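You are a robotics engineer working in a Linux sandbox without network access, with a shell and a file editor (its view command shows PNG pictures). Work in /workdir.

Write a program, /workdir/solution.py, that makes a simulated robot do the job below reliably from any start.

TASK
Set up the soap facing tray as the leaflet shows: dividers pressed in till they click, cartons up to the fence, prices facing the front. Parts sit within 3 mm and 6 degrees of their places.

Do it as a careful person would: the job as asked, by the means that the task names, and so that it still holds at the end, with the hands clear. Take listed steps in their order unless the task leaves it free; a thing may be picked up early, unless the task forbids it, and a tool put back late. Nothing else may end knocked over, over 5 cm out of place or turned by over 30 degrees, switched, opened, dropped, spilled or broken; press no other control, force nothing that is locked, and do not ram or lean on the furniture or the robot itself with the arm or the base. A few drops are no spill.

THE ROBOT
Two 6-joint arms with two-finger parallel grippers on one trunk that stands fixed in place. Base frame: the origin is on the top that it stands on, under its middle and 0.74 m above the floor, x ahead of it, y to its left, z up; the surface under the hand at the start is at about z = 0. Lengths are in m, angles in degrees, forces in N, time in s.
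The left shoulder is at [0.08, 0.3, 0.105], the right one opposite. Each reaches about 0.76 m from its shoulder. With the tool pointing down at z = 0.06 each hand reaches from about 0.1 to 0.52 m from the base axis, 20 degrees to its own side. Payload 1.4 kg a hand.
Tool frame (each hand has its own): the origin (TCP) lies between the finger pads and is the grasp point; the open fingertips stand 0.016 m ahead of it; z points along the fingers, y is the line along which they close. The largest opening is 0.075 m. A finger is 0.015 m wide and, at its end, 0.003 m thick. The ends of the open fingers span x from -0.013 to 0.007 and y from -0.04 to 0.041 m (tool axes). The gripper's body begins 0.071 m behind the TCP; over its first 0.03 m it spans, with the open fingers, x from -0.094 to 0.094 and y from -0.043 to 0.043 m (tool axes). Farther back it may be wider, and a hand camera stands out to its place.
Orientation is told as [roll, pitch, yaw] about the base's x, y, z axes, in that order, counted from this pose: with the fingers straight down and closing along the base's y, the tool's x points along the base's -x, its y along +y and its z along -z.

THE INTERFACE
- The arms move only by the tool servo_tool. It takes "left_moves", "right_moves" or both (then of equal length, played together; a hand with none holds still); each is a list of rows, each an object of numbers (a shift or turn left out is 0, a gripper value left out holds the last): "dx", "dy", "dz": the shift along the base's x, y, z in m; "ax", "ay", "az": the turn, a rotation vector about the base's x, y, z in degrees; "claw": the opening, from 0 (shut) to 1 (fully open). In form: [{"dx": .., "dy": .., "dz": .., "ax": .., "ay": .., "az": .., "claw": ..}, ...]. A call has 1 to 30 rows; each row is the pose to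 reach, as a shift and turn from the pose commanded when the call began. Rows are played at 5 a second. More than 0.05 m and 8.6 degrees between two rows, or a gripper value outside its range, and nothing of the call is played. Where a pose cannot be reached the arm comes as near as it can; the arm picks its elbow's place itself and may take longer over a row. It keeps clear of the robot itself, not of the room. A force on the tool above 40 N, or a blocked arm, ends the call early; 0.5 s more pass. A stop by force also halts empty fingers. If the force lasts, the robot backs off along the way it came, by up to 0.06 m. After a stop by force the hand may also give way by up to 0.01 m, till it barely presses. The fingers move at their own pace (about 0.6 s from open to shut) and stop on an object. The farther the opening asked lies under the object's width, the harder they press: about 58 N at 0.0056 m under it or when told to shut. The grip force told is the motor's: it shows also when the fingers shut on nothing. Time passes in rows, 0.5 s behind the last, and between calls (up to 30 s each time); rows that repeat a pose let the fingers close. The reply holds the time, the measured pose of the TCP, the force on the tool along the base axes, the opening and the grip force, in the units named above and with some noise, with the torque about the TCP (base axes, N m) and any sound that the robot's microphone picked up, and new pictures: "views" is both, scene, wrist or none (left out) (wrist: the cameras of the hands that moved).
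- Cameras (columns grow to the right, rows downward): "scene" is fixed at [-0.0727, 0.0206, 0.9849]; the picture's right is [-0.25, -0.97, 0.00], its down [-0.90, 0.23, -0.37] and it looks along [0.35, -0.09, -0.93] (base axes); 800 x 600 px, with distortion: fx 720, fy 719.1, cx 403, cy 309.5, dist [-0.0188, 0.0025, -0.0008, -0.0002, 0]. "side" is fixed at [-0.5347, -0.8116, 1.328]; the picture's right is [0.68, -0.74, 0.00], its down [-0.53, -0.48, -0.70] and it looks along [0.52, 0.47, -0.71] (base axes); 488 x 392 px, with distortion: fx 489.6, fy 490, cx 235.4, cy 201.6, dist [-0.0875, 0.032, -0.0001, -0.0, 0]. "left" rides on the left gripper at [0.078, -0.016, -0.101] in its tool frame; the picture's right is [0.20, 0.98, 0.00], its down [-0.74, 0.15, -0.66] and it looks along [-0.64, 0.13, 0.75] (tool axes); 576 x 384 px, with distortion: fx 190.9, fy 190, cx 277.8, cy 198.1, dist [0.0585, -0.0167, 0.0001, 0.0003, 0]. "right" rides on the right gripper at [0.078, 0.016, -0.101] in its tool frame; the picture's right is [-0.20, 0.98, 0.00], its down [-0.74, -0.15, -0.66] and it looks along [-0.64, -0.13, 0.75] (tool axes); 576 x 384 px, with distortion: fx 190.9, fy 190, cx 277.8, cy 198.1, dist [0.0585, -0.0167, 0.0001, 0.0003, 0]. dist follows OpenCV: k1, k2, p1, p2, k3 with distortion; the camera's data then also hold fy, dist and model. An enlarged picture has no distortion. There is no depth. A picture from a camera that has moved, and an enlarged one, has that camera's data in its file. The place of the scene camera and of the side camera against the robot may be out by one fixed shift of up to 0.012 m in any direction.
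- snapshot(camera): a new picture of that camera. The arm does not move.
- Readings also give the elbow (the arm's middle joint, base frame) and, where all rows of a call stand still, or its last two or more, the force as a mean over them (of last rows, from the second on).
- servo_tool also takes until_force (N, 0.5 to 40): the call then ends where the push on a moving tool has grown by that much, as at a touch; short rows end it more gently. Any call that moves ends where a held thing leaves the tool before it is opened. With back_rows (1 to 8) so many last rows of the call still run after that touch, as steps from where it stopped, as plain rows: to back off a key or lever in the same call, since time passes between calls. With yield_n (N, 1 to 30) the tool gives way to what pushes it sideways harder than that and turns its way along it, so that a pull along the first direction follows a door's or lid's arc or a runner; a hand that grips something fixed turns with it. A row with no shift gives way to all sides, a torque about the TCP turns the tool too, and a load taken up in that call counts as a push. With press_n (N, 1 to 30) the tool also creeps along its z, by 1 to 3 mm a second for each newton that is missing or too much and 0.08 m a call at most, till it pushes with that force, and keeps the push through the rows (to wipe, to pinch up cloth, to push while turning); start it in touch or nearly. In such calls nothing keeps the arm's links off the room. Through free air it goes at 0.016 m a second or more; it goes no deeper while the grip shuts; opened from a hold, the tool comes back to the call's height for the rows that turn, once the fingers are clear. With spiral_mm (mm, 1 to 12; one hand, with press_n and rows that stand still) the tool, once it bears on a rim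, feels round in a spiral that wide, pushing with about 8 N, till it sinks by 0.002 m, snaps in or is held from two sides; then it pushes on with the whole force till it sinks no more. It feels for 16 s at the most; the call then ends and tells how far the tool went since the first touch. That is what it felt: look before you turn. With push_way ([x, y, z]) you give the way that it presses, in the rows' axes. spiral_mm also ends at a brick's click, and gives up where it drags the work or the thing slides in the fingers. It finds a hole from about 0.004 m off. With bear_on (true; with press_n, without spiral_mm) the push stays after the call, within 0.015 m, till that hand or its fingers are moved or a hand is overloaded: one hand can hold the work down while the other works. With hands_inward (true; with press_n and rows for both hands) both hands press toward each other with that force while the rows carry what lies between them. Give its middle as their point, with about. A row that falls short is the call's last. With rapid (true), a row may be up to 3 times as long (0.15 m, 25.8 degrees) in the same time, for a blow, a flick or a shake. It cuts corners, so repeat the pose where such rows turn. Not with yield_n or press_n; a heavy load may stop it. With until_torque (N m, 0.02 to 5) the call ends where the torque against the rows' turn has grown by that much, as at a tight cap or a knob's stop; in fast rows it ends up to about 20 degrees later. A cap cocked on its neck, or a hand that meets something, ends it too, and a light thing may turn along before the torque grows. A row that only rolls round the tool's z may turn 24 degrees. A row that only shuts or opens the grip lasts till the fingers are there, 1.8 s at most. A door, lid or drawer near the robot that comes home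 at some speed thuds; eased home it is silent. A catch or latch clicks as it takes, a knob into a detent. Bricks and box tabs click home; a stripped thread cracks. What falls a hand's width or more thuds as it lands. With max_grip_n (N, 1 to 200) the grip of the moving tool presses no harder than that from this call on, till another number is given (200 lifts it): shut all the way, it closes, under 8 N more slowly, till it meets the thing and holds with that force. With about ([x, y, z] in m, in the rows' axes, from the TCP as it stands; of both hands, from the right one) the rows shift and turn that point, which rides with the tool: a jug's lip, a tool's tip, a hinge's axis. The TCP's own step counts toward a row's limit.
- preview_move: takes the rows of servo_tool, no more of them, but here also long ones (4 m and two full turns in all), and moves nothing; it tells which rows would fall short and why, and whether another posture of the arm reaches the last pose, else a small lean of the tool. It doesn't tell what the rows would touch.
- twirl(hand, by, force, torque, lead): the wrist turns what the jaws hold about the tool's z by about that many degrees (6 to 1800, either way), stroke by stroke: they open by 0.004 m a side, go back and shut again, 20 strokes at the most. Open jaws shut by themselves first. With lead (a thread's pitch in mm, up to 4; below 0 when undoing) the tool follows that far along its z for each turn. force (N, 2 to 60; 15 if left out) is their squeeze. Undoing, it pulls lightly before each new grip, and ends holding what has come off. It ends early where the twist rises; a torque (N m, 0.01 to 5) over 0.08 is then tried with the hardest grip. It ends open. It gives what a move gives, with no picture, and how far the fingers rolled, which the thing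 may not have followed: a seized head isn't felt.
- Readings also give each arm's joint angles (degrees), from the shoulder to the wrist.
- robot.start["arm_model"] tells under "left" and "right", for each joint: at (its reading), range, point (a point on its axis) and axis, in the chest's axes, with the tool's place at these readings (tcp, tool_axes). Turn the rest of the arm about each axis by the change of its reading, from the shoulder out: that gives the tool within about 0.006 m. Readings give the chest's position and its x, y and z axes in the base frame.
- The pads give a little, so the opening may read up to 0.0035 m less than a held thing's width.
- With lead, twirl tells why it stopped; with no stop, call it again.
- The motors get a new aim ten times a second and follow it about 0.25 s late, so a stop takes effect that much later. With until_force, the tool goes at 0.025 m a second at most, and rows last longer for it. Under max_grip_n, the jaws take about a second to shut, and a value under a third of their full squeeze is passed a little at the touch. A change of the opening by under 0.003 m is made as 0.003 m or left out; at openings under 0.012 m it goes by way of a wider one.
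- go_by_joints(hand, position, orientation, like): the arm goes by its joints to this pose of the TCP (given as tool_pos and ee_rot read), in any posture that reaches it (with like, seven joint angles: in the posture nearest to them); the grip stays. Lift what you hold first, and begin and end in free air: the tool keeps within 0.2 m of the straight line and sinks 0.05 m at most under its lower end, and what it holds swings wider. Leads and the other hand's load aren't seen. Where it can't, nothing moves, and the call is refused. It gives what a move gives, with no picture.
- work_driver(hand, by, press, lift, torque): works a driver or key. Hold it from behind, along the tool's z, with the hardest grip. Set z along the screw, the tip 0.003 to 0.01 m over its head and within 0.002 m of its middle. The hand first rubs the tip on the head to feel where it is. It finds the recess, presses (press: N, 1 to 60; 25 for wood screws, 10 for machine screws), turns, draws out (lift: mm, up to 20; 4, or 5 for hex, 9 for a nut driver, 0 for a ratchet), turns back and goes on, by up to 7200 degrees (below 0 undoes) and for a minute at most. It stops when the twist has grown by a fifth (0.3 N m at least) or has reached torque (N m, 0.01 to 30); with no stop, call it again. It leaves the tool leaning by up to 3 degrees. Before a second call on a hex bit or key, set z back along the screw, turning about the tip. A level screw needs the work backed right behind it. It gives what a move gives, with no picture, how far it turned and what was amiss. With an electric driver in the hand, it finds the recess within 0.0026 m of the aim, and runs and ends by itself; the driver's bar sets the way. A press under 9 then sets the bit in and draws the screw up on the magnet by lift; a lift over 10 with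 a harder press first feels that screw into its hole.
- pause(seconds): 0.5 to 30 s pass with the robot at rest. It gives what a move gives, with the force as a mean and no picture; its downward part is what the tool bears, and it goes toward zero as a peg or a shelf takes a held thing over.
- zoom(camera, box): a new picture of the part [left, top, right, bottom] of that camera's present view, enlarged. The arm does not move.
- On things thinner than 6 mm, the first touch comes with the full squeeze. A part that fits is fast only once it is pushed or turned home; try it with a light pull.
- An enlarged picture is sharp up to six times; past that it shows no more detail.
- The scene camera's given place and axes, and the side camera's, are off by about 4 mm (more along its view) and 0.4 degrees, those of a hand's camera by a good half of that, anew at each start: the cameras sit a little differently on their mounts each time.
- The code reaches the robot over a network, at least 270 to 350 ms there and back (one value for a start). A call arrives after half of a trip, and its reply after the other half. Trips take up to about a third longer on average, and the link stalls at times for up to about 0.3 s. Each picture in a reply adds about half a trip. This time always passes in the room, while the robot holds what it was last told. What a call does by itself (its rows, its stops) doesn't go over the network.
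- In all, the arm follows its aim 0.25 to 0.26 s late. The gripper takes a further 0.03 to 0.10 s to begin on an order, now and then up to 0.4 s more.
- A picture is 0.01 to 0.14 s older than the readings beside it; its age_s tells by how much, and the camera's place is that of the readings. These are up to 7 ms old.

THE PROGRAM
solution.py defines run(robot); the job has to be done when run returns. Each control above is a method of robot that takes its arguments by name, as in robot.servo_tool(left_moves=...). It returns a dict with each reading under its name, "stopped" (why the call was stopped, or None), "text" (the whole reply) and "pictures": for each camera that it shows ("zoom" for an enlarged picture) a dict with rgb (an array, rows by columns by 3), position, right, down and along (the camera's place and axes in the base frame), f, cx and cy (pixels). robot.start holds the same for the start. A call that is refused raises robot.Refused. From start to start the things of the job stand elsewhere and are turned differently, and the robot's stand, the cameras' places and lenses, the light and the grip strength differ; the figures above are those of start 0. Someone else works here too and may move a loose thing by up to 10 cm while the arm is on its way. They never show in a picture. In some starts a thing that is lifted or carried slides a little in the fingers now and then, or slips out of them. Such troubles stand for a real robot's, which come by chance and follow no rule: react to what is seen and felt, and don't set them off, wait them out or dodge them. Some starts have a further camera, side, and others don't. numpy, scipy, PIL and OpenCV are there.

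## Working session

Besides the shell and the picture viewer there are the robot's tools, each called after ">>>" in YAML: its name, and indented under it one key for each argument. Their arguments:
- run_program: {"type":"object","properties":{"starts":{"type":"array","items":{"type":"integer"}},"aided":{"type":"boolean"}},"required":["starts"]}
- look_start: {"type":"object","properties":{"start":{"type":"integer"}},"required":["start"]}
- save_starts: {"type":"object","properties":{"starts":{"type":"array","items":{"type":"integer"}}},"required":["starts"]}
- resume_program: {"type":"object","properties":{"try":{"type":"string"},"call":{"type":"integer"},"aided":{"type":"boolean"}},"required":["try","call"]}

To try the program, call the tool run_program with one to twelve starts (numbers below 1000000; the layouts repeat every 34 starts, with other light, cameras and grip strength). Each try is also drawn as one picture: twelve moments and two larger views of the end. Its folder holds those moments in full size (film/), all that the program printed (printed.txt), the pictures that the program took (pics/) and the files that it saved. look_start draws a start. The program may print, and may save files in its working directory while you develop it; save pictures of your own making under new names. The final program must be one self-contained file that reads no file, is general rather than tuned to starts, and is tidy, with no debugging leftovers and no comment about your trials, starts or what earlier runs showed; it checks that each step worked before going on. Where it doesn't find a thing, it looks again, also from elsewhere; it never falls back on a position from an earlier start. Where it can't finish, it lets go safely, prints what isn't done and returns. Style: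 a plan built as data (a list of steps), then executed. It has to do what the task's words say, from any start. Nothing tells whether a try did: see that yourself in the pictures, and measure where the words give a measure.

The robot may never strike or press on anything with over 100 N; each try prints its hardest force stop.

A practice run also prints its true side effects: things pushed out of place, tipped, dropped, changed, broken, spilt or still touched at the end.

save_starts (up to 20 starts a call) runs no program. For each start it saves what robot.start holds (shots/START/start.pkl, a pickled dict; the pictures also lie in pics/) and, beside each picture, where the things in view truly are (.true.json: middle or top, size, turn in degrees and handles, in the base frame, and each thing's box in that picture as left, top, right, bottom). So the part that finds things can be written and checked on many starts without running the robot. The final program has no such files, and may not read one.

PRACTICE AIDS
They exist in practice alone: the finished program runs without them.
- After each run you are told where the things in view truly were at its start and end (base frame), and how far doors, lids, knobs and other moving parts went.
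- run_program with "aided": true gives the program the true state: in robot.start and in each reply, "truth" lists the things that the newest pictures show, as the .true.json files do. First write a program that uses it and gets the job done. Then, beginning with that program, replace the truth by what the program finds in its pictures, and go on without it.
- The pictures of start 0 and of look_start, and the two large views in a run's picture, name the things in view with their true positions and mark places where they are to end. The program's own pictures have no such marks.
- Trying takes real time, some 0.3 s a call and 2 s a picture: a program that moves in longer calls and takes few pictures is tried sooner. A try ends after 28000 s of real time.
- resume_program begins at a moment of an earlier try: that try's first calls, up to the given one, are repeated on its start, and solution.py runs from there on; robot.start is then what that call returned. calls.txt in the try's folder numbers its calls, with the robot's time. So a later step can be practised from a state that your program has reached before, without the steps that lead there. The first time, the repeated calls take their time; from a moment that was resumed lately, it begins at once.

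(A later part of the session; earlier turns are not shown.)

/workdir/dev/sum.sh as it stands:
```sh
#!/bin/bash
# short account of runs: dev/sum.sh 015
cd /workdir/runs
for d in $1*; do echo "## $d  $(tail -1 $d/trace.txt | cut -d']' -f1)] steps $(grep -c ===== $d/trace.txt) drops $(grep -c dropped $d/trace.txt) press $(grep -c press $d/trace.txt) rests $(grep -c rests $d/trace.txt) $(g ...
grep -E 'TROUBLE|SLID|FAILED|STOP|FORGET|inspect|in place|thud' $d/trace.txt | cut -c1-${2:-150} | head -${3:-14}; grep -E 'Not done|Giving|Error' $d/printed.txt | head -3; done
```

>>> run_program:
  starts: [0,8]
  aided: true

```text
start 0: the program ran to its end; ended at 1958 s after 1115 calls; force stops 0; side effects: none; picture: runs/015_start0/film.png
truly, at the start (base frame, m): facing tray base middle [0.383, -0.022, 0.016], turned -91.0 degrees; pull sled middle [0.429, 0.36, 0.027], turned -77.0 degrees; pull sled middle [0.397, 0.243, 0.027], turned -88.0 degrees; pull sled middle [0.356, 0.18, 0.027], turned 91.0 degrees; front fence middle [0.5, -0.031, 0.023], turned -99.0 degrees; pink price ticket middle [0.212, 0.026, 0.005], turned -92.0 degrees; pink soap carton middle [0.244, -0.172, 0.036], turned -153.0 degrees; pink soap carton middle [0.528, -0.235, 0.036], turned -23.0 degrees; green price ticket middle [0.184, -0.068, 0.005], turned 47.0 degrees; green soap carton middle [0.398, -0.339, 0.036], turned -81.0 degrees; green soap carton middle [0.347, -0.214, 0.036], turned 16.0 degrees; yellow price ticket middle [0.173, 0.12, 0.005], turned 104.0 degrees; yellow soap carton middle [0.245, -0.304, 0.036], turned 74.0 degrees; yellow soap carton middle [0.443, -0.232, 0.036], turned -61.0 degrees; lane divider middle [0.223, 0.325, 0.033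], turned -96.0 degrees; lane divider middle [0.219, 0.286, 0.033], turned -96.0 degrees
truly, at the end (base frame, m): facing tray base middle [0.383, -0.022, 0.016], turned -91.0 degrees; pull sled middle [0.36, -0.022, 0.037], turned -92.0 degrees; pull sled middle [0.36, -0.092, 0.037], turned -92.0 degrees; pull sled middle [0.364, 0.048, 0.037], turned -91.0 degrees; front fence middle [0.334, -0.021, 0.028], turned -91.0 degrees; pink price ticket middle [0.335, 0.049, 0.04], turned -92.0 degrees; pink soap carton middle [0.355, 0.049, 0.05], turned -92.0 degrees; pink soap carton middle [0.385, 0.049, 0.05], turned -91.0 degrees; green price ticket middle [0.333, -0.022, 0.04], turned -91.0 degrees; green soap carton middle [0.355, -0.022, 0.05], turned -91.0 degrees; green soap carton middle [0.385, -0.022, 0.05], turned -91.0 degrees; yellow price ticket middle [0.331, -0.091, 0.04], turned -91.0 degrees; yellow soap carton middle [0.352, -0.092, 0.05], turned 88.0 degrees; yellow soap carton middle [0.384, -0.093, 0.05], turned -92.0 degrees; lane divider middle [0.387, 0.013, 0.033], turned -91.0 degrees; lane divider middle [0.388, 0.083, 0.033], turned -91.0 degrees

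start 8: the program ran to its end; ended at 3664 s after 1480 calls; force stops 0; side effects: none; picture: runs/015_start8/film.png
truly, at the start (base frame, m): facing tray base middle [0.398, 0.082, 0.016], turned -89.0 degrees; pull sled middle [0.533, 0.465, 0.027], turned 98.0 degrees; pull sled middle [0.418, 0.375, 0.027], turned -117.0 degrees; pull sled middle [0.453, 0.285, 0.027], turned -93.0 degrees; front fence middle [0.505, 0.073, 0.023], turned -90.0 degrees; pink price ticket middle [0.263, -0.046, 0.005], turned 8.0 degrees; pink soap carton middle [0.292, -0.112, 0.036], turned -43.0 degrees; pink soap carton middle [0.472, -0.118, 0.036], turned -118.0 degrees; green price ticket middle [0.155, 0.136, 0.005], turned 140.0 degrees; green soap carton middle [0.365, -0.226, 0.036], turned -118.0 degrees; green soap carton middle [0.372, -0.098, 0.036], turned 73.0 degrees; yellow price ticket middle [0.237, -0.159, 0.005], turned -88.0 degrees; yellow soap carton middle [0.294, -0.222, 0.036], turned -122.0 degrees; yellow soap carton middle [0.508, -0.235, 0.036], turned -83.0 degrees; lane divider middle [0.263, 0.422, 0.033], turned -121.0 degrees; lane divider middle [0.242, 0.388, 0.033], turned -121.0 degrees
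truly, at the end (base frame, m): facing tray base middle [0.398, 0.082, 0.016], turned -89.0 degrees; pull sled middle [0.375, 0.151, 0.037], turned -88.0 degrees; pull sled middle [0.375, 0.082, 0.037], turned -89.0 degrees; pull sled middle [0.379, 0.012, 0.037], turned -89.0 degrees; front fence middle [0.348, 0.081, 0.028], turned -88.0 degrees; pink price ticket middle [0.345, 0.15, 0.04], turned -88.0 degrees; pink soap carton middle [0.366, 0.15, 0.05], turned -88.0 degrees; pink soap carton middle [0.396, 0.151, 0.05], turned -89.0 degrees; green price ticket middle [0.347, 0.082, 0.04], turned -88.0 degrees; green soap carton middle [0.399, 0.082, 0.05], turned -88.0 degrees; green soap carton middle [0.369, 0.081, 0.05], turned 92.0 degrees; yellow price ticket middle [0.349, 0.008, 0.04], turned -88.0 degrees; yellow soap carton middle [0.394, 0.01, 0.029], turned -89.0 degrees; yellow soap carton middle [0.374, 0.437, 0.036], turned -60.0 degrees; lane divider middle [0.403, -0.023, 0.033], turned -88.0 degrees; lane divider middle [0.401, 0.047, 0.033], turned -88.0 degrees
At the divider: the divider has not clicked.
At the yellow carton: the right arm was stopped: stopped in row 5 (right hand): the held thing left the tool; the commanded pose is now the measured one.
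At the yellow carton: the right camera does not show the yellow carton and the tray as expected.
The yellow carton has slipped out of the right hand.
At the yellow carton: the yellow carton does not go between its guides.
At the sled: the sled is nowhere in sight.
At the sled: the sled is nowhere in sight.
At the sled: the sled is nowhere in sight.
At the sled: the sled is nowhere in sight.
At the sled: the sled is nowhere in sight.
At the sled: the sled is nowhere in sight.
At the sled: the sled is nowhere in sight.
At the sled: the sled is nowhere in sight.
At the sled: the sled is nowhere in sight.
At the sled: the sled is nowhere in sight.
Giving up: the sled cannot be brought to its place.
Not done: the sled at (70, -21, 37) mm on the tray.
Not done: the yellow ticket at (70, -49.4, 40) mm on the tray.
Not done: the yellow carton at (70, -28.1, 50) mm on the tray.
Not done: the yellow carton at (70, 2.9, 50) mm on the tray.
```

```bash
cd /workdir && dev/sum.sh 015 130 24; grep -E '=====|RESULT|rests|press' runs/015_start0/trace.txt | cut -c1-120 | head -90
```

```text
## 015_start0  [1113] steps 22 drops 46 press 7 rests 28 1806s
[446] route 0.9 sled [0.357 0.052 0.037] [('left', [[0.0, 1.0, 0.0], [0.34, 0.0, -0.94], [-0.0, 0.05, 0.02]])] last in place
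[794] look r FAILED div:1.00/36 tic:0.39/78 hand [ 0.1 -0.5  0.3 -0.  -0.  -0. ] grip [ 0.1  0.5  0.3 -0.  -0.  -0.2]  true [-133.
[795] SLID
[814] look r FAILED tra:0.77/544 sle:0.83/262 fen:0.90/83 div:0.72/155 tic:0.26/85 hand [-1.  -0.7  1.1  0.   0.  -0. ] part [1.6 
[830]    inspect green ticket 0.74 [-0.6 -6.5  0.   0.  -0.   2.8]
[830] route 0.4 green ticket [ 0.329 -0.026  0.04 ] [('right', [[-0.0, -1.0, -0.0], [-0.17, 0.0, -0.98], [0.0, 0.0, 0.02]])] last 
[880] SLID
[898] look r FAILED tra:0.80/589 sle:0.81/213 div:0.56/152 div:0.86/106 tic:0.39/132 hand [-2.4  0.2 -0.5 -0.1  0.3  0.2] part [-0
## 015_start8  [1480] steps 34 drops 35 press 14 rests 19 2968s
[67] TROUBLE the divider has not clicked
[73] route 0.5 divider [ 0.4   -0.011  0.033] [('right', [[-1.0, -0.0, -0.0], [0.0, 0.17, -0.98], [0.0, -0.0, 0.01]])] last in pla
[227] route 0.9 sled [0.37  0.022 0.037] [('left', [[0.0, 1.0, 0.0], [0.34, 0.0, -0.94], [-0.0, 0.05, 0.02]])] last in place
[287] SLID
[550]    inspect pink ticket 0.79 [-0.4 -0.6 -0.   0.   0.   5.6]
[566] look r FAILED tra:0.71/295 sle:0.83/117 sle:0.84/74 tic:0.88/203 tic:0.37/55 hand [-0.8 -0.1  0.  -0.3 -0.6  0.4] part [ 0. 
[578] look r FAILED tra:0.77/198 sle:0.72/108 tic:0.87/129 sle:0.75/67 tic:0.28/84 hand [ 1.3 -1.2  0.2 -0.  -0.  -0.2] grip [-0.1
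[613]    inspect pink ticket 0.8 [-0.1  0.1 -0.   0.   0.  -1.4]
[613]    inspect green ticket 0.8 [ -0.3  -0.5  -0.   -0.    0.  -10.4]
[641] look r FAILED tra:0.86/145 tic:0.84/257 sle:0.74/83 sle:0.66/75 tic:0.34/105 hand [ 1.  -0.5  0.1 -0.  -0.1 -0.2] grip [ 1.1
[642] SLID
[678]    inspect pink ticket 0.8 [ 0.1  0.1  0.   0.   0.  -0.1]
[678]    inspect green ticket 0.82 [ 0.1  0.2 -0.  -0.   0.   3.5]
[678]    inspect yellow ticket 0.74 [-0.3 -0.3  0.   0.   0.  -2.8]
[683] look l FAILED tra:0.75/213 car:0.96/80 car:0.94/121 car:0.81/31 car:0.29/161 hand [-0.1  0.2 -1.1  0.2  0.1  0. ] part [-0.1
[716]    inspect pink ticket 0.77 [-0.1  0.  -0.   0.   0.  -3.9]
[716]    inspect green ticket 0.82 [ 0.  -0.  -0.  -0.   0.   1.4]
[752]    inspect pink ticket 0.73 [ 0.1  0.  -0.   0.   0.   3.7]
[752]    inspect green ticket 0.74 [0.1 0.1 0.  0.  0.  1.8]
[752]    inspect yellow ticket 0.72 [-0.  -0.  -0.   0.   0.  -2.9]
[762] STOPPED stopped in row 5 (right hand): the held thing left the tool; the commanded pose is now the measured one
[762] TROUBLE the right arm was stopped: stopped in row 5 (right hand): the held thing left the tool; the commanded pose is now th
[768]    inspect pink ticket 0.77 [-0.1 -0.   0.  -0.   0.  -2.6]
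[768]    inspect green ticket 0.76 [-0.1 -0.1 -0.  -0.   0.  -0.7]
Giving up: the sled cannot be brought to its place.
Not done: the sled at (70, -21, 37) mm on the tray.
Not done: the yellow ticket at (70, -49.4, 40) mm on the tray.
[37] ===== ('divider', (105, 3.4, 33)) 1 97
[63] RESULT divider False [-0.3  0.1  0.1  0.6  4.9  6.3]
[67] ===== ('divider', (105, 3.4, 33)) 2 154
[93] press 16 [0. 0. 0.] [-3.6 -0.1 16.1] [ 0.04 -0.72 -0.  ] [ 377.6 -124.9   44.9]
[98] RESULT divider True [-0.2 -1.4 -0.1  0.  11.5 -7. ]
[101] ===== ('divider', (35, 3.4, 33)) 1 215
[125] RESULT divider False [ -0.3  -1.   -0.1  -0.3 -17.2   0.8]
[128] ===== ('divider', (35, 3.4, 33)) 2 261
[149] press 16 [0. 0. 0.] [-1.8  0.6 16.6] [-0.26 -0.36  0.  ] [376.9 -53.2  44.1]
[154] RESULT divider True [-0.2 -0.8  0.   0.3 -0.5  2.3]
[158] ===== ('divider', (-35, 3.4, 33)) 1 313
[183] press 16 [0. 0. 0.] [-2.9  2.6 15.7] [-0.18 -0.23  0.  ] [405.4  13.3  45.1]
[184] press 19 [-0.13 -0.16  0.  ] [-1.7  1.4 18. ] [-0.09 -0.27  0.  ] [406.3  13.9  44.9]
[185] press 21 [-0.19 -0.35  0.  ] [-2.3  2.4 20.8] [-0.11 -0.3   0.  ] [406.7  14.   44.7]
[186] press 23 [-0.26 -0.56  0.  ] [-6.  4. 20.] [-0.54 -0.99  0.  ] [407.   14.1  44. ]
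[191] RESULT divider True [  0.3  -1.3  -0.1  -0.1 -21.6   1.6]
[195] ===== ('divider', (-105, 3.4, 33)) 1 383
[218] press 16 [0. 0. 0.] [-1.2  0.5 17.6] [-0.28 -0.76  0.  ] [408.   86.8  43.2]
[223] RESULT divider True [  0.3  -1.4  -0.1   0.1 -19.8   2.2]
[227] ===== ('sled', (70, -21, 37)) 1 442
[256] rests [ 0.6  1.6  0.5 -6.4 -3.2  4.5]
[287] rests [ 0.2 -0.1  0.9 -7.6 -1.2  3.2]
[291] RESULT sled False [  0.8  -0.3  -0.1  -2.    0.2 -13.6]
[295] ===== ('sled', (0, -21, 37)) 1 551
[318] rests [-0.6  2.7  1.1  5.7 14.9  0.8]
[352] rests [  0.1  -0.2   1.  -12.8   5.9  -0.1]
[356] RESULT sled False [ -0.4  -1.5  -0.2  -1.1  -0.1 -11.2]
[360] ===== ('sled', (-70, -21, 37)) 1 650
[382] ===== ('sled', (-70, -21, 37)) 2 688
[413] rests [ -0.2  -3.    0.4 -17.5   2.5  -2.8]
[426] rests [-0.7  1.1  0.7 -9.3 -5.9  6.3]
[438] rests [-0.1  0.1  0.6 -6.5  5.3 -1.6]
[442] RESULT sled False [ -0.4  -2.3  -0.4  -1.7  -1.2 -10.9]
[446] ===== ('sled', (-70, -21, 37)) 3 777
[505] rests [ -0.4  -3.8   0.3  -6.3 -20.5  -5.1]
[515] rests [  1.2  -1.9   0.6 -15.7  -4.2  -7.6]
[610] rests [  1.2  -1.5   0.5 -17.2 -19.3   3.3]
[655] rests [  0.8  -0.2   0.4 -14.7   3.8   3.7]
[659] RESULT sled False [ 0.4  0.2 -0.1  1.   0.8  1.5]
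[663] ===== ('fence', (0, -49.4, 27.5)) 1 1095
[711] RESULT fence False [  2.8   0.4  -0.  -28.2   0.3   0.4]
[715] ===== ('pink ticket', (-70, -49.4, 40)) 1 1175
[757] rests [ -2.   -0.7  -0.  -11.2  -5.3   3.1]
[761] rests [ -0.6   0.3   0.3  -9.7 -13.2   0.7]
[766] RESULT pink ticket False [-0.2  0.3 -0.1 -0.8 -0.2 -9.1]
[770] ===== ('green ticket', (0, -49.4, 40)) 1 1295
[815] rests [ -2.    0.6   1.2 -29.2   1.   38.8]
[821] rests [-0.8  0.8  0.2 -9.2  4.2 -8.2]
[825] RESULT green ticket False [ 0.8  0.2 -0.   0.4  0.5 -9.7]
[830] ===== ('green ticket', (0, -49.4, 40)) 2 1401
[844] rests [ 0.4  0.2  0.5 -6.6 27.9  2.4]
[848] RESULT green ticket False [ 0.3  0.1 -0.1 -0.   0.2  7.8]
[852] ===== ('yellow ticket', (70, -49.4, 40)) 1 1438
[894] rests [ 0.4 -0.4 -0.2 -5.9 -3.1  5.9]
[899] RESULT yellow ticket False [-0.2  0.9 -0.6 -7.2 -0.6  2.1]
[903] ===== ('pink carton', (-70, -28.1, 50)) 1 1530
[926] rests [ -0.1   1.   -0.1   5.9 -11.1  -7.2]
[930] RESULT pink carton False [  0.6   1.2  -0.2  -0.6   0.4 -12. ]
[933] ===== ('green carton', (0, -28.1, 50)) 1 1577
[953] rests [  0.1   1.6   0.1   4.  -20.8   0.8]
[963] rests [  0.8   1.5  -0.    3.2 -11.8   5.2]
[969] rests [-0.   0.2 -0.2  9.4  0.1 -2.5]
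[973] RESULT green carton False [-0.1 -0.5 -0.1  0.9 -1.  11.1]
[976] ===== ('yellow carton', (70, -28.1, 50)) 1 1648
[996] rests [  0.8   0.9  -0.2  -0.5 -15.8   2.6]
[1001] rests [-0.3 -1.2 -0.1 -3.2  0.7 -7. ]
[1011] rests [ 0.5  0.4 -0.2  0.2 -6.  -4.1]
[1015] RESULT yellow carton False [ 0.2  0.8  0.1  0.5  0.5 -3.6]
[1017] ===== ('pink carton', (-70, 2.9, 50)) 1 1697
[1040] rests [ 0.6  0.1 -0.2  1.1 -0.7 -1.3]
[1044] RESULT pink carton False [ 1.   1.4 -0.3  0.6 -0.4  7. ]
[1047] ===== ('green carton', (0, 2.9, 50)) 1 1742
[1066] rests [-0.6  0.1  0.  -7.3  6.5  0.5]
[1070] RESULT green carton False [ -1.   -1.1  -0.1  -0.8   1.1 -12. ]
[1073] ===== ('yellow carton', (70, 2.9, 50)) 1 1806
[1101] rests [  1.    1.3  -0.2   8.    1.8 -11. ]
[1109] rests [ -0.6  -0.4  -0.1   6.1   8.  -12.4]
[1113] RESULT yellow carton False [-0.4 -0.3 -0.3  0.9  0.2 -4. ]
```

View /workdir/runs/015_start8/film.png

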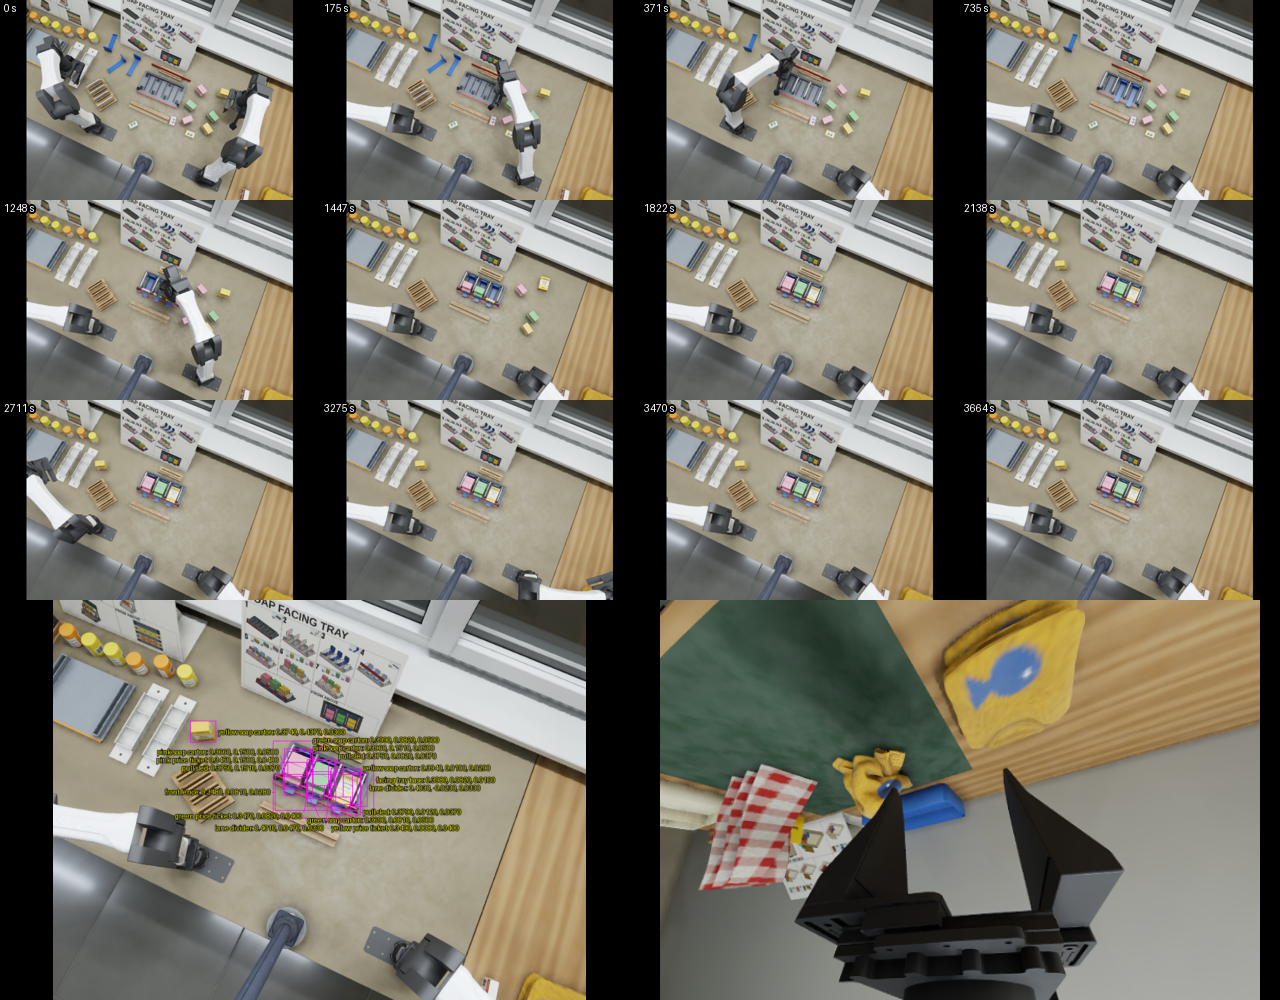

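```bash
cd /workdir/runs/015_start8 && awk -F'[][]' '$2>=752 && $2<=905' trace.txt | grep -vE 'trim|review|inspect' | cut -c1-230 | head -70; sed -n '758,763p' calls.txt | cut -c1-200; grep -E '^76[12] ' texts.txt | sed 's/left_[a-z_ ]*: [^|]*|//g' | cut -c1-700
```

```text
[752] ===== ('yellow carton', (70, -28.1, 50)) 1 1333
[752] route 0.7 yellow carton [ 0.501 -0.225  0.036] [('right', [[1.0, 0.0, 0.0], [0.0, -0.34, -0.94], [0.0, 0.0, 0.03]])] last 
[754] look r OK car:0.64/162 hand [-1.5  0.   1.   0.1  0.1 -0. ] part [ 2.1  0.3 -0.1 -0.  -0.1 -0.2]  true [319.4 102.8  36. ] tilt 0 est-true [ 0.1  1.5 -0.1]
[756] look r OK car:0.59/171 hand [-0.6  1.   0.8  0.1 -0.   0.1] part [ 0.5 -0.3 -0.1 -0.   0.  -0.5]  true [319.4 102.8  36. ] tilt 0 est-true [ 0.4  2.  -0.1]
[759] at grasp [ 0.3 -0.  -0.   4.8  3.  -2. ]
[760] closed 0.0498 0.05
[762] STOPPED stopped in row 5 (right hand): the held thing left the tool; the commanded pose is now the measured one
[762] TROUBLE the right arm was stopped: stopped in row 5 (right hand): the held thing left the tool; the commanded pose is now the measured one
[768] ===== ('yellow carton', (70, -28.1, 50)) 2 1358
[768] route 1.6 yellow carton [-0.008 -0.538  0.225] [('right', [[1.0, 0.0, 0.0], [0.0, -0.34, -0.94], [0.0, 0.0, 0.03]])] last 
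[771]    slip? 0.05 0.04 [ 0.  -0.  -0.2 -0.   0.6 -0. ]
[771]    slip? 0.05 0.01 [-7.5 -0.7 -5.1  0.4  6.7 -0.4]
[771] look r FAILED sle:0.18/39 div:0.62/70 div:0.92/65 sle:0.89/73 tra:0.65/218 car:0.05/118 hand [-1.6  0.2  0.2  0.   0.3 -0.2] grip [ 0.1  0.4  0.2 -0.1  0.  -0.1] 
[772]    slip? 0.04 0.05 [-2.  -0.1 -2.1  0.  -0.8 -0. ]
[772]    slip? 0.04 0.14 [ 12.    0.5   2.   -0.3 -10.7  -0. ]
[772] look r FAILED tic:0.98/159 sle:0.69/54 car:0.72/94 div:0.61/46 tra:0.73/280 car:0.04/89 hand [-1.2  0.3 -0.4  0.   0.2 -0.1] grip [-0.   0.4 -0.   0.  -0.  -0. ] 
[772] TROUBLE the right camera does not show the yellow carton and the tray as expected
[777] yellow [('carton', 0.91), ('carton', 0.87), ('carton', 0.61), ('carton', 0.49)]
[779]     [('carton', 0.72, 0.59), ('carton', 0.65, 0.68)]
[779] yellow [('carton', 1.35), ('carton', 1.35), ('carton', 0.91), ('carton', 0.87)]
[779]     [('carton', 1.36, 0.73), ('carton', 1.36, 0.73)]
[779] ===== ('yellow carton', (70, -28.1, 50)) 3 1378
[779] route 0.8 yellow carton [ 0.287 -0.211  0.036] [('right', [[0.0, 1.0, 0.0], [0.34, 0.0, -0.94], [-0.0, 0.0, 0.03]])] last 
[781] look r OK car:0.84/128 rai:0.61/92 car:0.59/145 hand [-0.2 -0.5  0.3 -0.  -0.  -0.2] part [ 0.3 -0.2 -0.   0.   0.   0.3]  true [ 301.5 -110.9   36. ] tilt 0 est-true [-0.2 -0.6 -0. ]
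[783] look r OK tra:1.00/41 car:0.94/124 car:0.00/2 rai:0.62/100 car:0.58/182 hand [-0.4  0.9  0.3  0.1 -0.1  0.2] part [-0.  -0.1 -0.   0.  -0.1  0. ]  true [ 301.5 -110.9   36. ] tilt 0 est-true [-0.1 -0.6 -0.1]
[789] at grasp [ 0.5  0.4 -0.4 -3.2 16.2 19.9]
[790] closed 0.0298 0.03
[794]    slip? 0.71 0.78 [-0.1 -0.1  0.2 -0.1 -0.1 -0. ]
[794] look r OK tic:0.94/50 sle:0.85/149 car:0.52/23 div:0.99/48 tra:0.86/309 car:0.71/132 hand [ 2.  -0.2 -0.4 -0.  -0.2 -0.2] grip [ 0.1 -0.7  0.1 -0.6 -0.4 -0.4]  true [ 72.5 -23.7 141. ] tilt 1 est-true [-1.3  0.7 -1.1]
[801]    slip? 0.93 0.98 [-0.4 -0.1  0.4 -0.  -0.3 -0.1]
[801] look r OK sle:0.80/142 tic:0.66/67 div:0.70/148 div:0.89/33 tra:0.78/488 car:0.93/75 hand [ 0.1  0.7 -0.8 -0.1 -0.1  0.1] grip [ 0.1 -0.6  0.  -0.2 -0.3 -0. ]  true [ 72.4 -28.7  56. ] tilt 1 est-true [-1.6  0.7 -0.6]
[805] dropped 0 0.52 [ 0.8  0.1 -1.7  3.6 -1.  -1. ] [-1.1 -1.2  1.8]
[806] look r OK tra:0.85/371 sle:0.73/191 tic:0.72/88 div:0.63/184 car:0.99/91 hand [-1.2  1.7  0.9  0.1 -0.1  0.1] part [-1.1 -0.3 -0.2  0.2  0.3  0.2]  true [ 70.3 -29.6  50. ] tilt 0 est-true [-0.1  1.2 -0. ]
[806] rests [-0.2  0.3 -0.   4.2 -6.9  2.9]
[810] look r OK tra:0.81/478 sle:0.69/203 tic:0.89/88 div:0.65/179 car:0.79/110 hand [-0.4  1.4 -0.3 -0.  -0.1  0.1] part [-0.9 -1.1  0.1  0.1  0.2  0. ]  true [ 69.4 -27.6  50. ] tilt 0 est-true [ 0.5 -0.2  0.1]
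[810] RESULT yellow carton False [ 0.1 -0.3  0.1  3.3 -2.   2.8]
[814] ===== ('pink carton', (-70, 2.9, 50)) 1 1434
[814] route 1.5 pink carton [ 0.465 -0.108  0.036] [('left', [[1.0, 0.0, 0.0], [0.0, -0.64, -0.77], [0.0, 0.0, 0.03]])] last 
[817] look l OK car:0.90/106 car:0.84/155 hand [-0.1  0.4  1.5 -0.  -0.1  0. ] part [-0.6  0.6  0.  -0.1 -0.  -0.6]  true [201.6  69.4  36. ] tilt 0 est-true [ 0.2 -0.9  0. ]
[819] look l OK car:0.90/78 car:0.83/158 hand [-1.8 -1.2 -0.8  0.   0.2 -0.2] part [ 0.2  0.8 -0.  -0.1  0.  -0.3]  true [201.6  69.4  36. ] tilt 0 est-true [-0.5 -0.6  0. ]
[826] at grasp [ 1.   2.6 -1.1 16.1  3.8  4.4]
[827] closed 0.0498 0.05
[832]    slip? 0.92 0.92 [ 0.2 -0.1 -0.2  0.  -0.4  0.2]
[832] look l OK sle:0.93/46 div:0.96/35 div:1.00/43 sle:0.86/72 tra:0.62/57 car:0.92/116 hand [-1.9 -1.9  1.6 -0.2 -0.  -0.4] grip [ 0.1 -0.1 -0.  -0.7 -0.2  0.1]  true [-66.1  -1.5 142. ] tilt 2 est-true [ 0.3 -0.4  1.1]
[837]    slip? 0.94 0.87 [ 0.1 -0.1 -0.1 -0.1 -0.1  0.1]
[837] look l OK car:0.80/84 sle:0.00/9 div:0.31/26 div:0.81/35 tra:0.74/93 car:0.94/38 hand [ 1.   1.3 -0.4 -0.1  0.   0.3] grip [ 0.  -0.2  0.1 -0.2  0.   0.2]  true [-71.9   3.6  58. ] tilt 1 est-true [1.4 1.2 0.3]
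[843] dropped 0 0.42 [ 1.7 -0.  -0.3  2.2  1.  -1.2] [-5.3  4.4 -0.9]
[844] look l OK tra:0.74/37 car:0.61/113 sle:0.00/0 div:0.24/32 car:0.89/53 hand [ 0.  -0.7  0.3 -0.2 -0.1 -0. ] part [ 0.6  0.1  0.2 -0.   0.1 -0.1]  true [-69.9   3.6  50. ] tilt 1 est-true [-0.   1.6  0.2]
[844] rests [-0.  -2.3  0.2  1.9 -2.  -3.7]
[847]    slip? 0.81 0.87 [ 1.1 -0.3 -1.3 -0.1  0.3  0. ]
[847] look l OK car:0.82/89 sle:0.00/10 div:0.83/43 div:0.29/23 tra:0.75/108 car:0.81/36 hand [ 0.4  0.6 -0.1 -0.   0.   0.1] grip [-0.  -0.2 -0.2 -0.1  0.   0.1]  true [-70.    2.6  58. ] tilt 1 est-true [0.4 1.7 0.7]
[852] dropped 0 0.6 [ 0.5  0.   0.4 -4.6  9.5 -2.4] [-3.   1.3 -1.3]
[853] look l OK tra:0.88/44 car:0.59/114 sle:0.00/0 div:0.76/59 car:0.93/58 hand [ 0.1 -0.7  0.  -0.2  0.  -0.1] part [ 0.5 -0.7  0.  -0.  -0.  -0. ]  true [-69.    1.6  50. ] tilt 1 est-true [-0.4  2.2  0.3]
[853] rests [-0.7 -0.9  0.3  9.4  4.8 -2.4]
[856]    slip? 0.88 0.85 [ 0.6 -0.2 -0.7 -0.  -0.8 -0. ]
[856] look l OK car:0.62/89 sle:0.92/13 div:0.84/42 div:0.32/23 tra:0.80/120 car:0.88/38 hand [ 0.5  1.3  0.4  0.1 -0.   0.1] grip [ 0.4 -0.3  0.2 -0.1 -0.   0. ]  true [-70.    1.6  58. ] tilt 1 est-true [0.  2.1 0.3]
[861] dropped 0 0.59 [ 0.3 -0.4  0.2 -9.3  2.9 -3.8] [-3.9  2.5 -0.4]
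[862] look l OK tra:0.81/43 car:0.59/113 sle:0.00/0 div:0.82/59 car:0.88/45 hand [-0.1 -1.   0.  -0.1  0.  -0.1] part [ 0.6 -1.   0.  -0.  -0.  -0.1]  true [-68.    0.6  50. ] tilt 1 est-true [-0.6  3.2  0.3]
[862] rests [-1.4 -0.8  0.3  2.7 10.1 -4.8]
[865]    slip? 0.75 0.84 [ 1.3 -0.3 -1.7 -0.  -1.7 -0. ]
[865] look l OK car:0.59/87 sle:0.00/10 div:0.77/47 div:0.34/22 tra:0.80/109 car:0.75/39 hand [0.7 1.2 0.1 0.  0.  0.2] grip [ 0.4 -0.1 -0.2 -0.  -0.  -0.1]  true [-68.    1.6  59. ] tilt 1 est-true [-0.5  3.6  0.5]
[867] dropped 0 0.47 [ 0.3  0.5  0.3 -0.4  3.3  1.7] [-2.8  1.6 -0.8]
[868] look l OK tra:0.83/46 car:0.61/113 sle:0.00/0 div:0.78/58 car:0.89/45 hand [ 0.  -0.5  0.1 -0.1  0.  -0. ] part [ 0.4 -0.6  0.1 -0.1  0.  -0.1]  true [-70.   -0.4  50. ] tilt 0 est-true [0.2 3.9 0.2]
[868] rests [-0.2 -0.6  0.2  3.9  1.9  0.7]
[872] look l OK tra:0.61/71 car:0.58/140 sle:0.00/0 div:0.82/90 car:0.76/46 hand [ 0.5 -0.2  0.6 -0.1 -0.1  0.1] part [-0.5 -0.7  0.   0.  -0.   0.5]  true [-69.   -0.4  50. ] tilt 0 est-true [-1.1  3.9  0. ]
[872] RESULT pink carton False [ 0.1 -0.6  0.  -0.1 -0.7 11.6]
[875] ===== ('green carton', (0, 2.9, 50)) 1 1532
[875] route 1.5 green carton [ 0.358 -0.216  0.036] [('right', [[1.0, 0.0, 0.0], [0.0, -0.64, -0.77], [0.0, 0.0, 0.03]])] last 
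[877] look r OK car:0.95/95 car:0.64/147 hand [-2.8  1.3 -0.7  0.3  0.5  0.3] part [ 0.9 -1.  -0.2 -0.2  0.1  0.1]  true [307.2 -40.   36. ] tilt 0 est-true [ 1.3  0.4 -0.2]
[879] look r OK car:0.82/97 car:0.57/137 hand [-0.8  0.3  0.3  0.1  0.   0. ] part [ 0.1 -0.4 -0.2 -0.1 -0.  -0.6]  true [307.2 -40.   36. ] tilt 0 est-true [ 1.7  0.5 -0.4]
758 1404.7 s servo_tool
759 1407.0 s servo_tool
760 1409.6 s servo_tool
761 1411.9 s servo_tool
762 1413.9 s servo_tool
763 1415.2 s servo_tool
761 servo_tool {'right_moves': 7} time_s: 1411.9 |         right_tool_pos: [0.5082, -0.2365, 0.0868] | right_ee_rot: [-1.0, -20.3, 3.3] | right_contact_force: [-0.8, 0.7, -4.3] | right_torque: [-0.03, -0.07, -0.02] | right_gripper_width: 0.0498 | right_grip_force: 22.2 | right_joint angles: [8.7, 31.7, 0.0, 72.5, 55.7, 92.9, 5.0] | right_elbow: [0.2169, -0.2759, 0.3299] | right joints allow a turn about the tool's z of: [110.0, -120.0] | chest position: [-0.0001, 0.0001, 0.1051] | chest axes: [[1.0, 0.0, 0.0], [0.0, 1.0, 0.0], [0.0, 0.0, 1.0]]
762 servo_tool {'right_moves': 6} time_s: 1413.9 |         right_tool_pos: [0.5087, -0.2381, 0.1612] | right_ee_rot: [-0.7, -20.9, 3.2] | right_contact_force: [2.3, 0.3, 1.3] | right_torque: [0.05, 0.06, 0.0] | right_gripper_width: 0.0338 | right_grip_force: 0.1 | right_joint angles: [8.3, 34.5, 0.0, 51.0, 73.8, 92.5, 4.8] | right_elbow: [0.228, -0.275, 0.3231] | right joints allow a turn about the tool's z of: [110.0, -120.0] | chest position: [-0.0001, 0.0001, 0.1051] | chest axes: [[1.0, 0.0, 0.0], [0.0, 1.0, 0.0], [0.0, 0.0, 1.0]] | stopped in row 5 (right hand): the held thing left the tool; the commanded pose is now the measured one
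```

```bash
cd /workdir; ls; wc -l src/*.py dev/*.py; cat build.sh; cat dev/ed.py; cat dev/sum.sh
```

```text
__pycache__
build.sh
dev
parked
pics
runs
shots
solution.py
src
start0
v
   160 src/a_geom.py
   110 src/b_models.py
   335 src/c_fit.py
    94 src/d_kin.py
   189 src/e_find.py
   175 src/f_world.py
   246 src/g_arm.py
   122 src/h_room.py
   343 src/i_plan.py
    11 src/j_job0.py
   234 src/k_rig.py
   267 src/l_skill.py
   117 src/m_job.py
    29 dev/base0.py
   125 dev/cad.py
    32 dev/cad2.py
    18 dev/cad3.py
    44 dev/cad_all.py
    36 dev/cad_finger.py
    22 dev/cad_tray.py
    23 dev/colstat.py
     8 dev/e0.py
    24 dev/e1.py
    17 dev/e2.py
    15 dev/e3.py
    10 dev/e4.py
    13 dev/e5.py
     7 dev/ed.py
    35 dev/exp.py
    18 dev/fake.py
    52 dev/head.py
     4 dev/lg.py
    31 dev/lib.py
    13 dev/lib0.py
    12 dev/mont.py
    12 dev/ortho.py
    11 dev/plot.py
     8 dev/t1.py
    10 dev/t_ctl.py
    13 dev/t_dbg.py
    29 dev/t_find.py
    19 dev/t_leaf.py
     9 dev/t_maps.py
     8 dev/t_mount.py
    31 dev/t_plan.py
    20 dev/t_stiff.py
    18 dev/t_tones.py
    23 dev/t_why.py
     8 dev/truth.py
    17 dev/worlds.py
  3227 total
#!/bin/bash
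cd /workdir; cat src/*.py dev/head.py $@ > solution.py; python -m py_compile solution.py
def sub(f,a,b,n=1):
    f=f if '/' in f else __import__('glob').glob(f'/workdir/src/{f}*.py')[0]
    s=open(f).read(); assert s.count(a)>=1,(f,a); open(f,'w').write(s.replace(a,b) if n==0 else s.replace(a,b,n))
def between(f,a,b,new):
    """replace from the start of a up to (not including) b"""
    f=f if '/' in f else __import__('glob').glob(f'/workdir/src/{f}*.py')[0]
    s=open(f).read(); i=s.index(a); j=len(s) if b is None else s.index(b,i+1); open(f,'w').write(s[:i]+new+s[j:])
#!/bin/bash
# short account of runs: dev/sum.sh 015
cd /workdir/runs
for d in $1*; do echo "## $d  $(tail -1 $d/trace.txt | cut -d']' -f1)] steps $(grep -c ===== $d/trace.txt) drops $(grep -c dropped $d/trace.txt) press $(grep -c press $d/trace.txt) rests $(grep -c rests $d/trace.txt) $(grep ===== $d/trace.txt | tail -1 | awk '{print $NF}')s"
grep -E 'TROUBLE|SLID|FAILED|STOP|FORGET|inspect|in place|thud' $d/trace.txt | cut -c1-${2:-150} | head -${3:-14}; grep -E 'Not done|Giving|Error' $d/printed.txt | head -3; done
```

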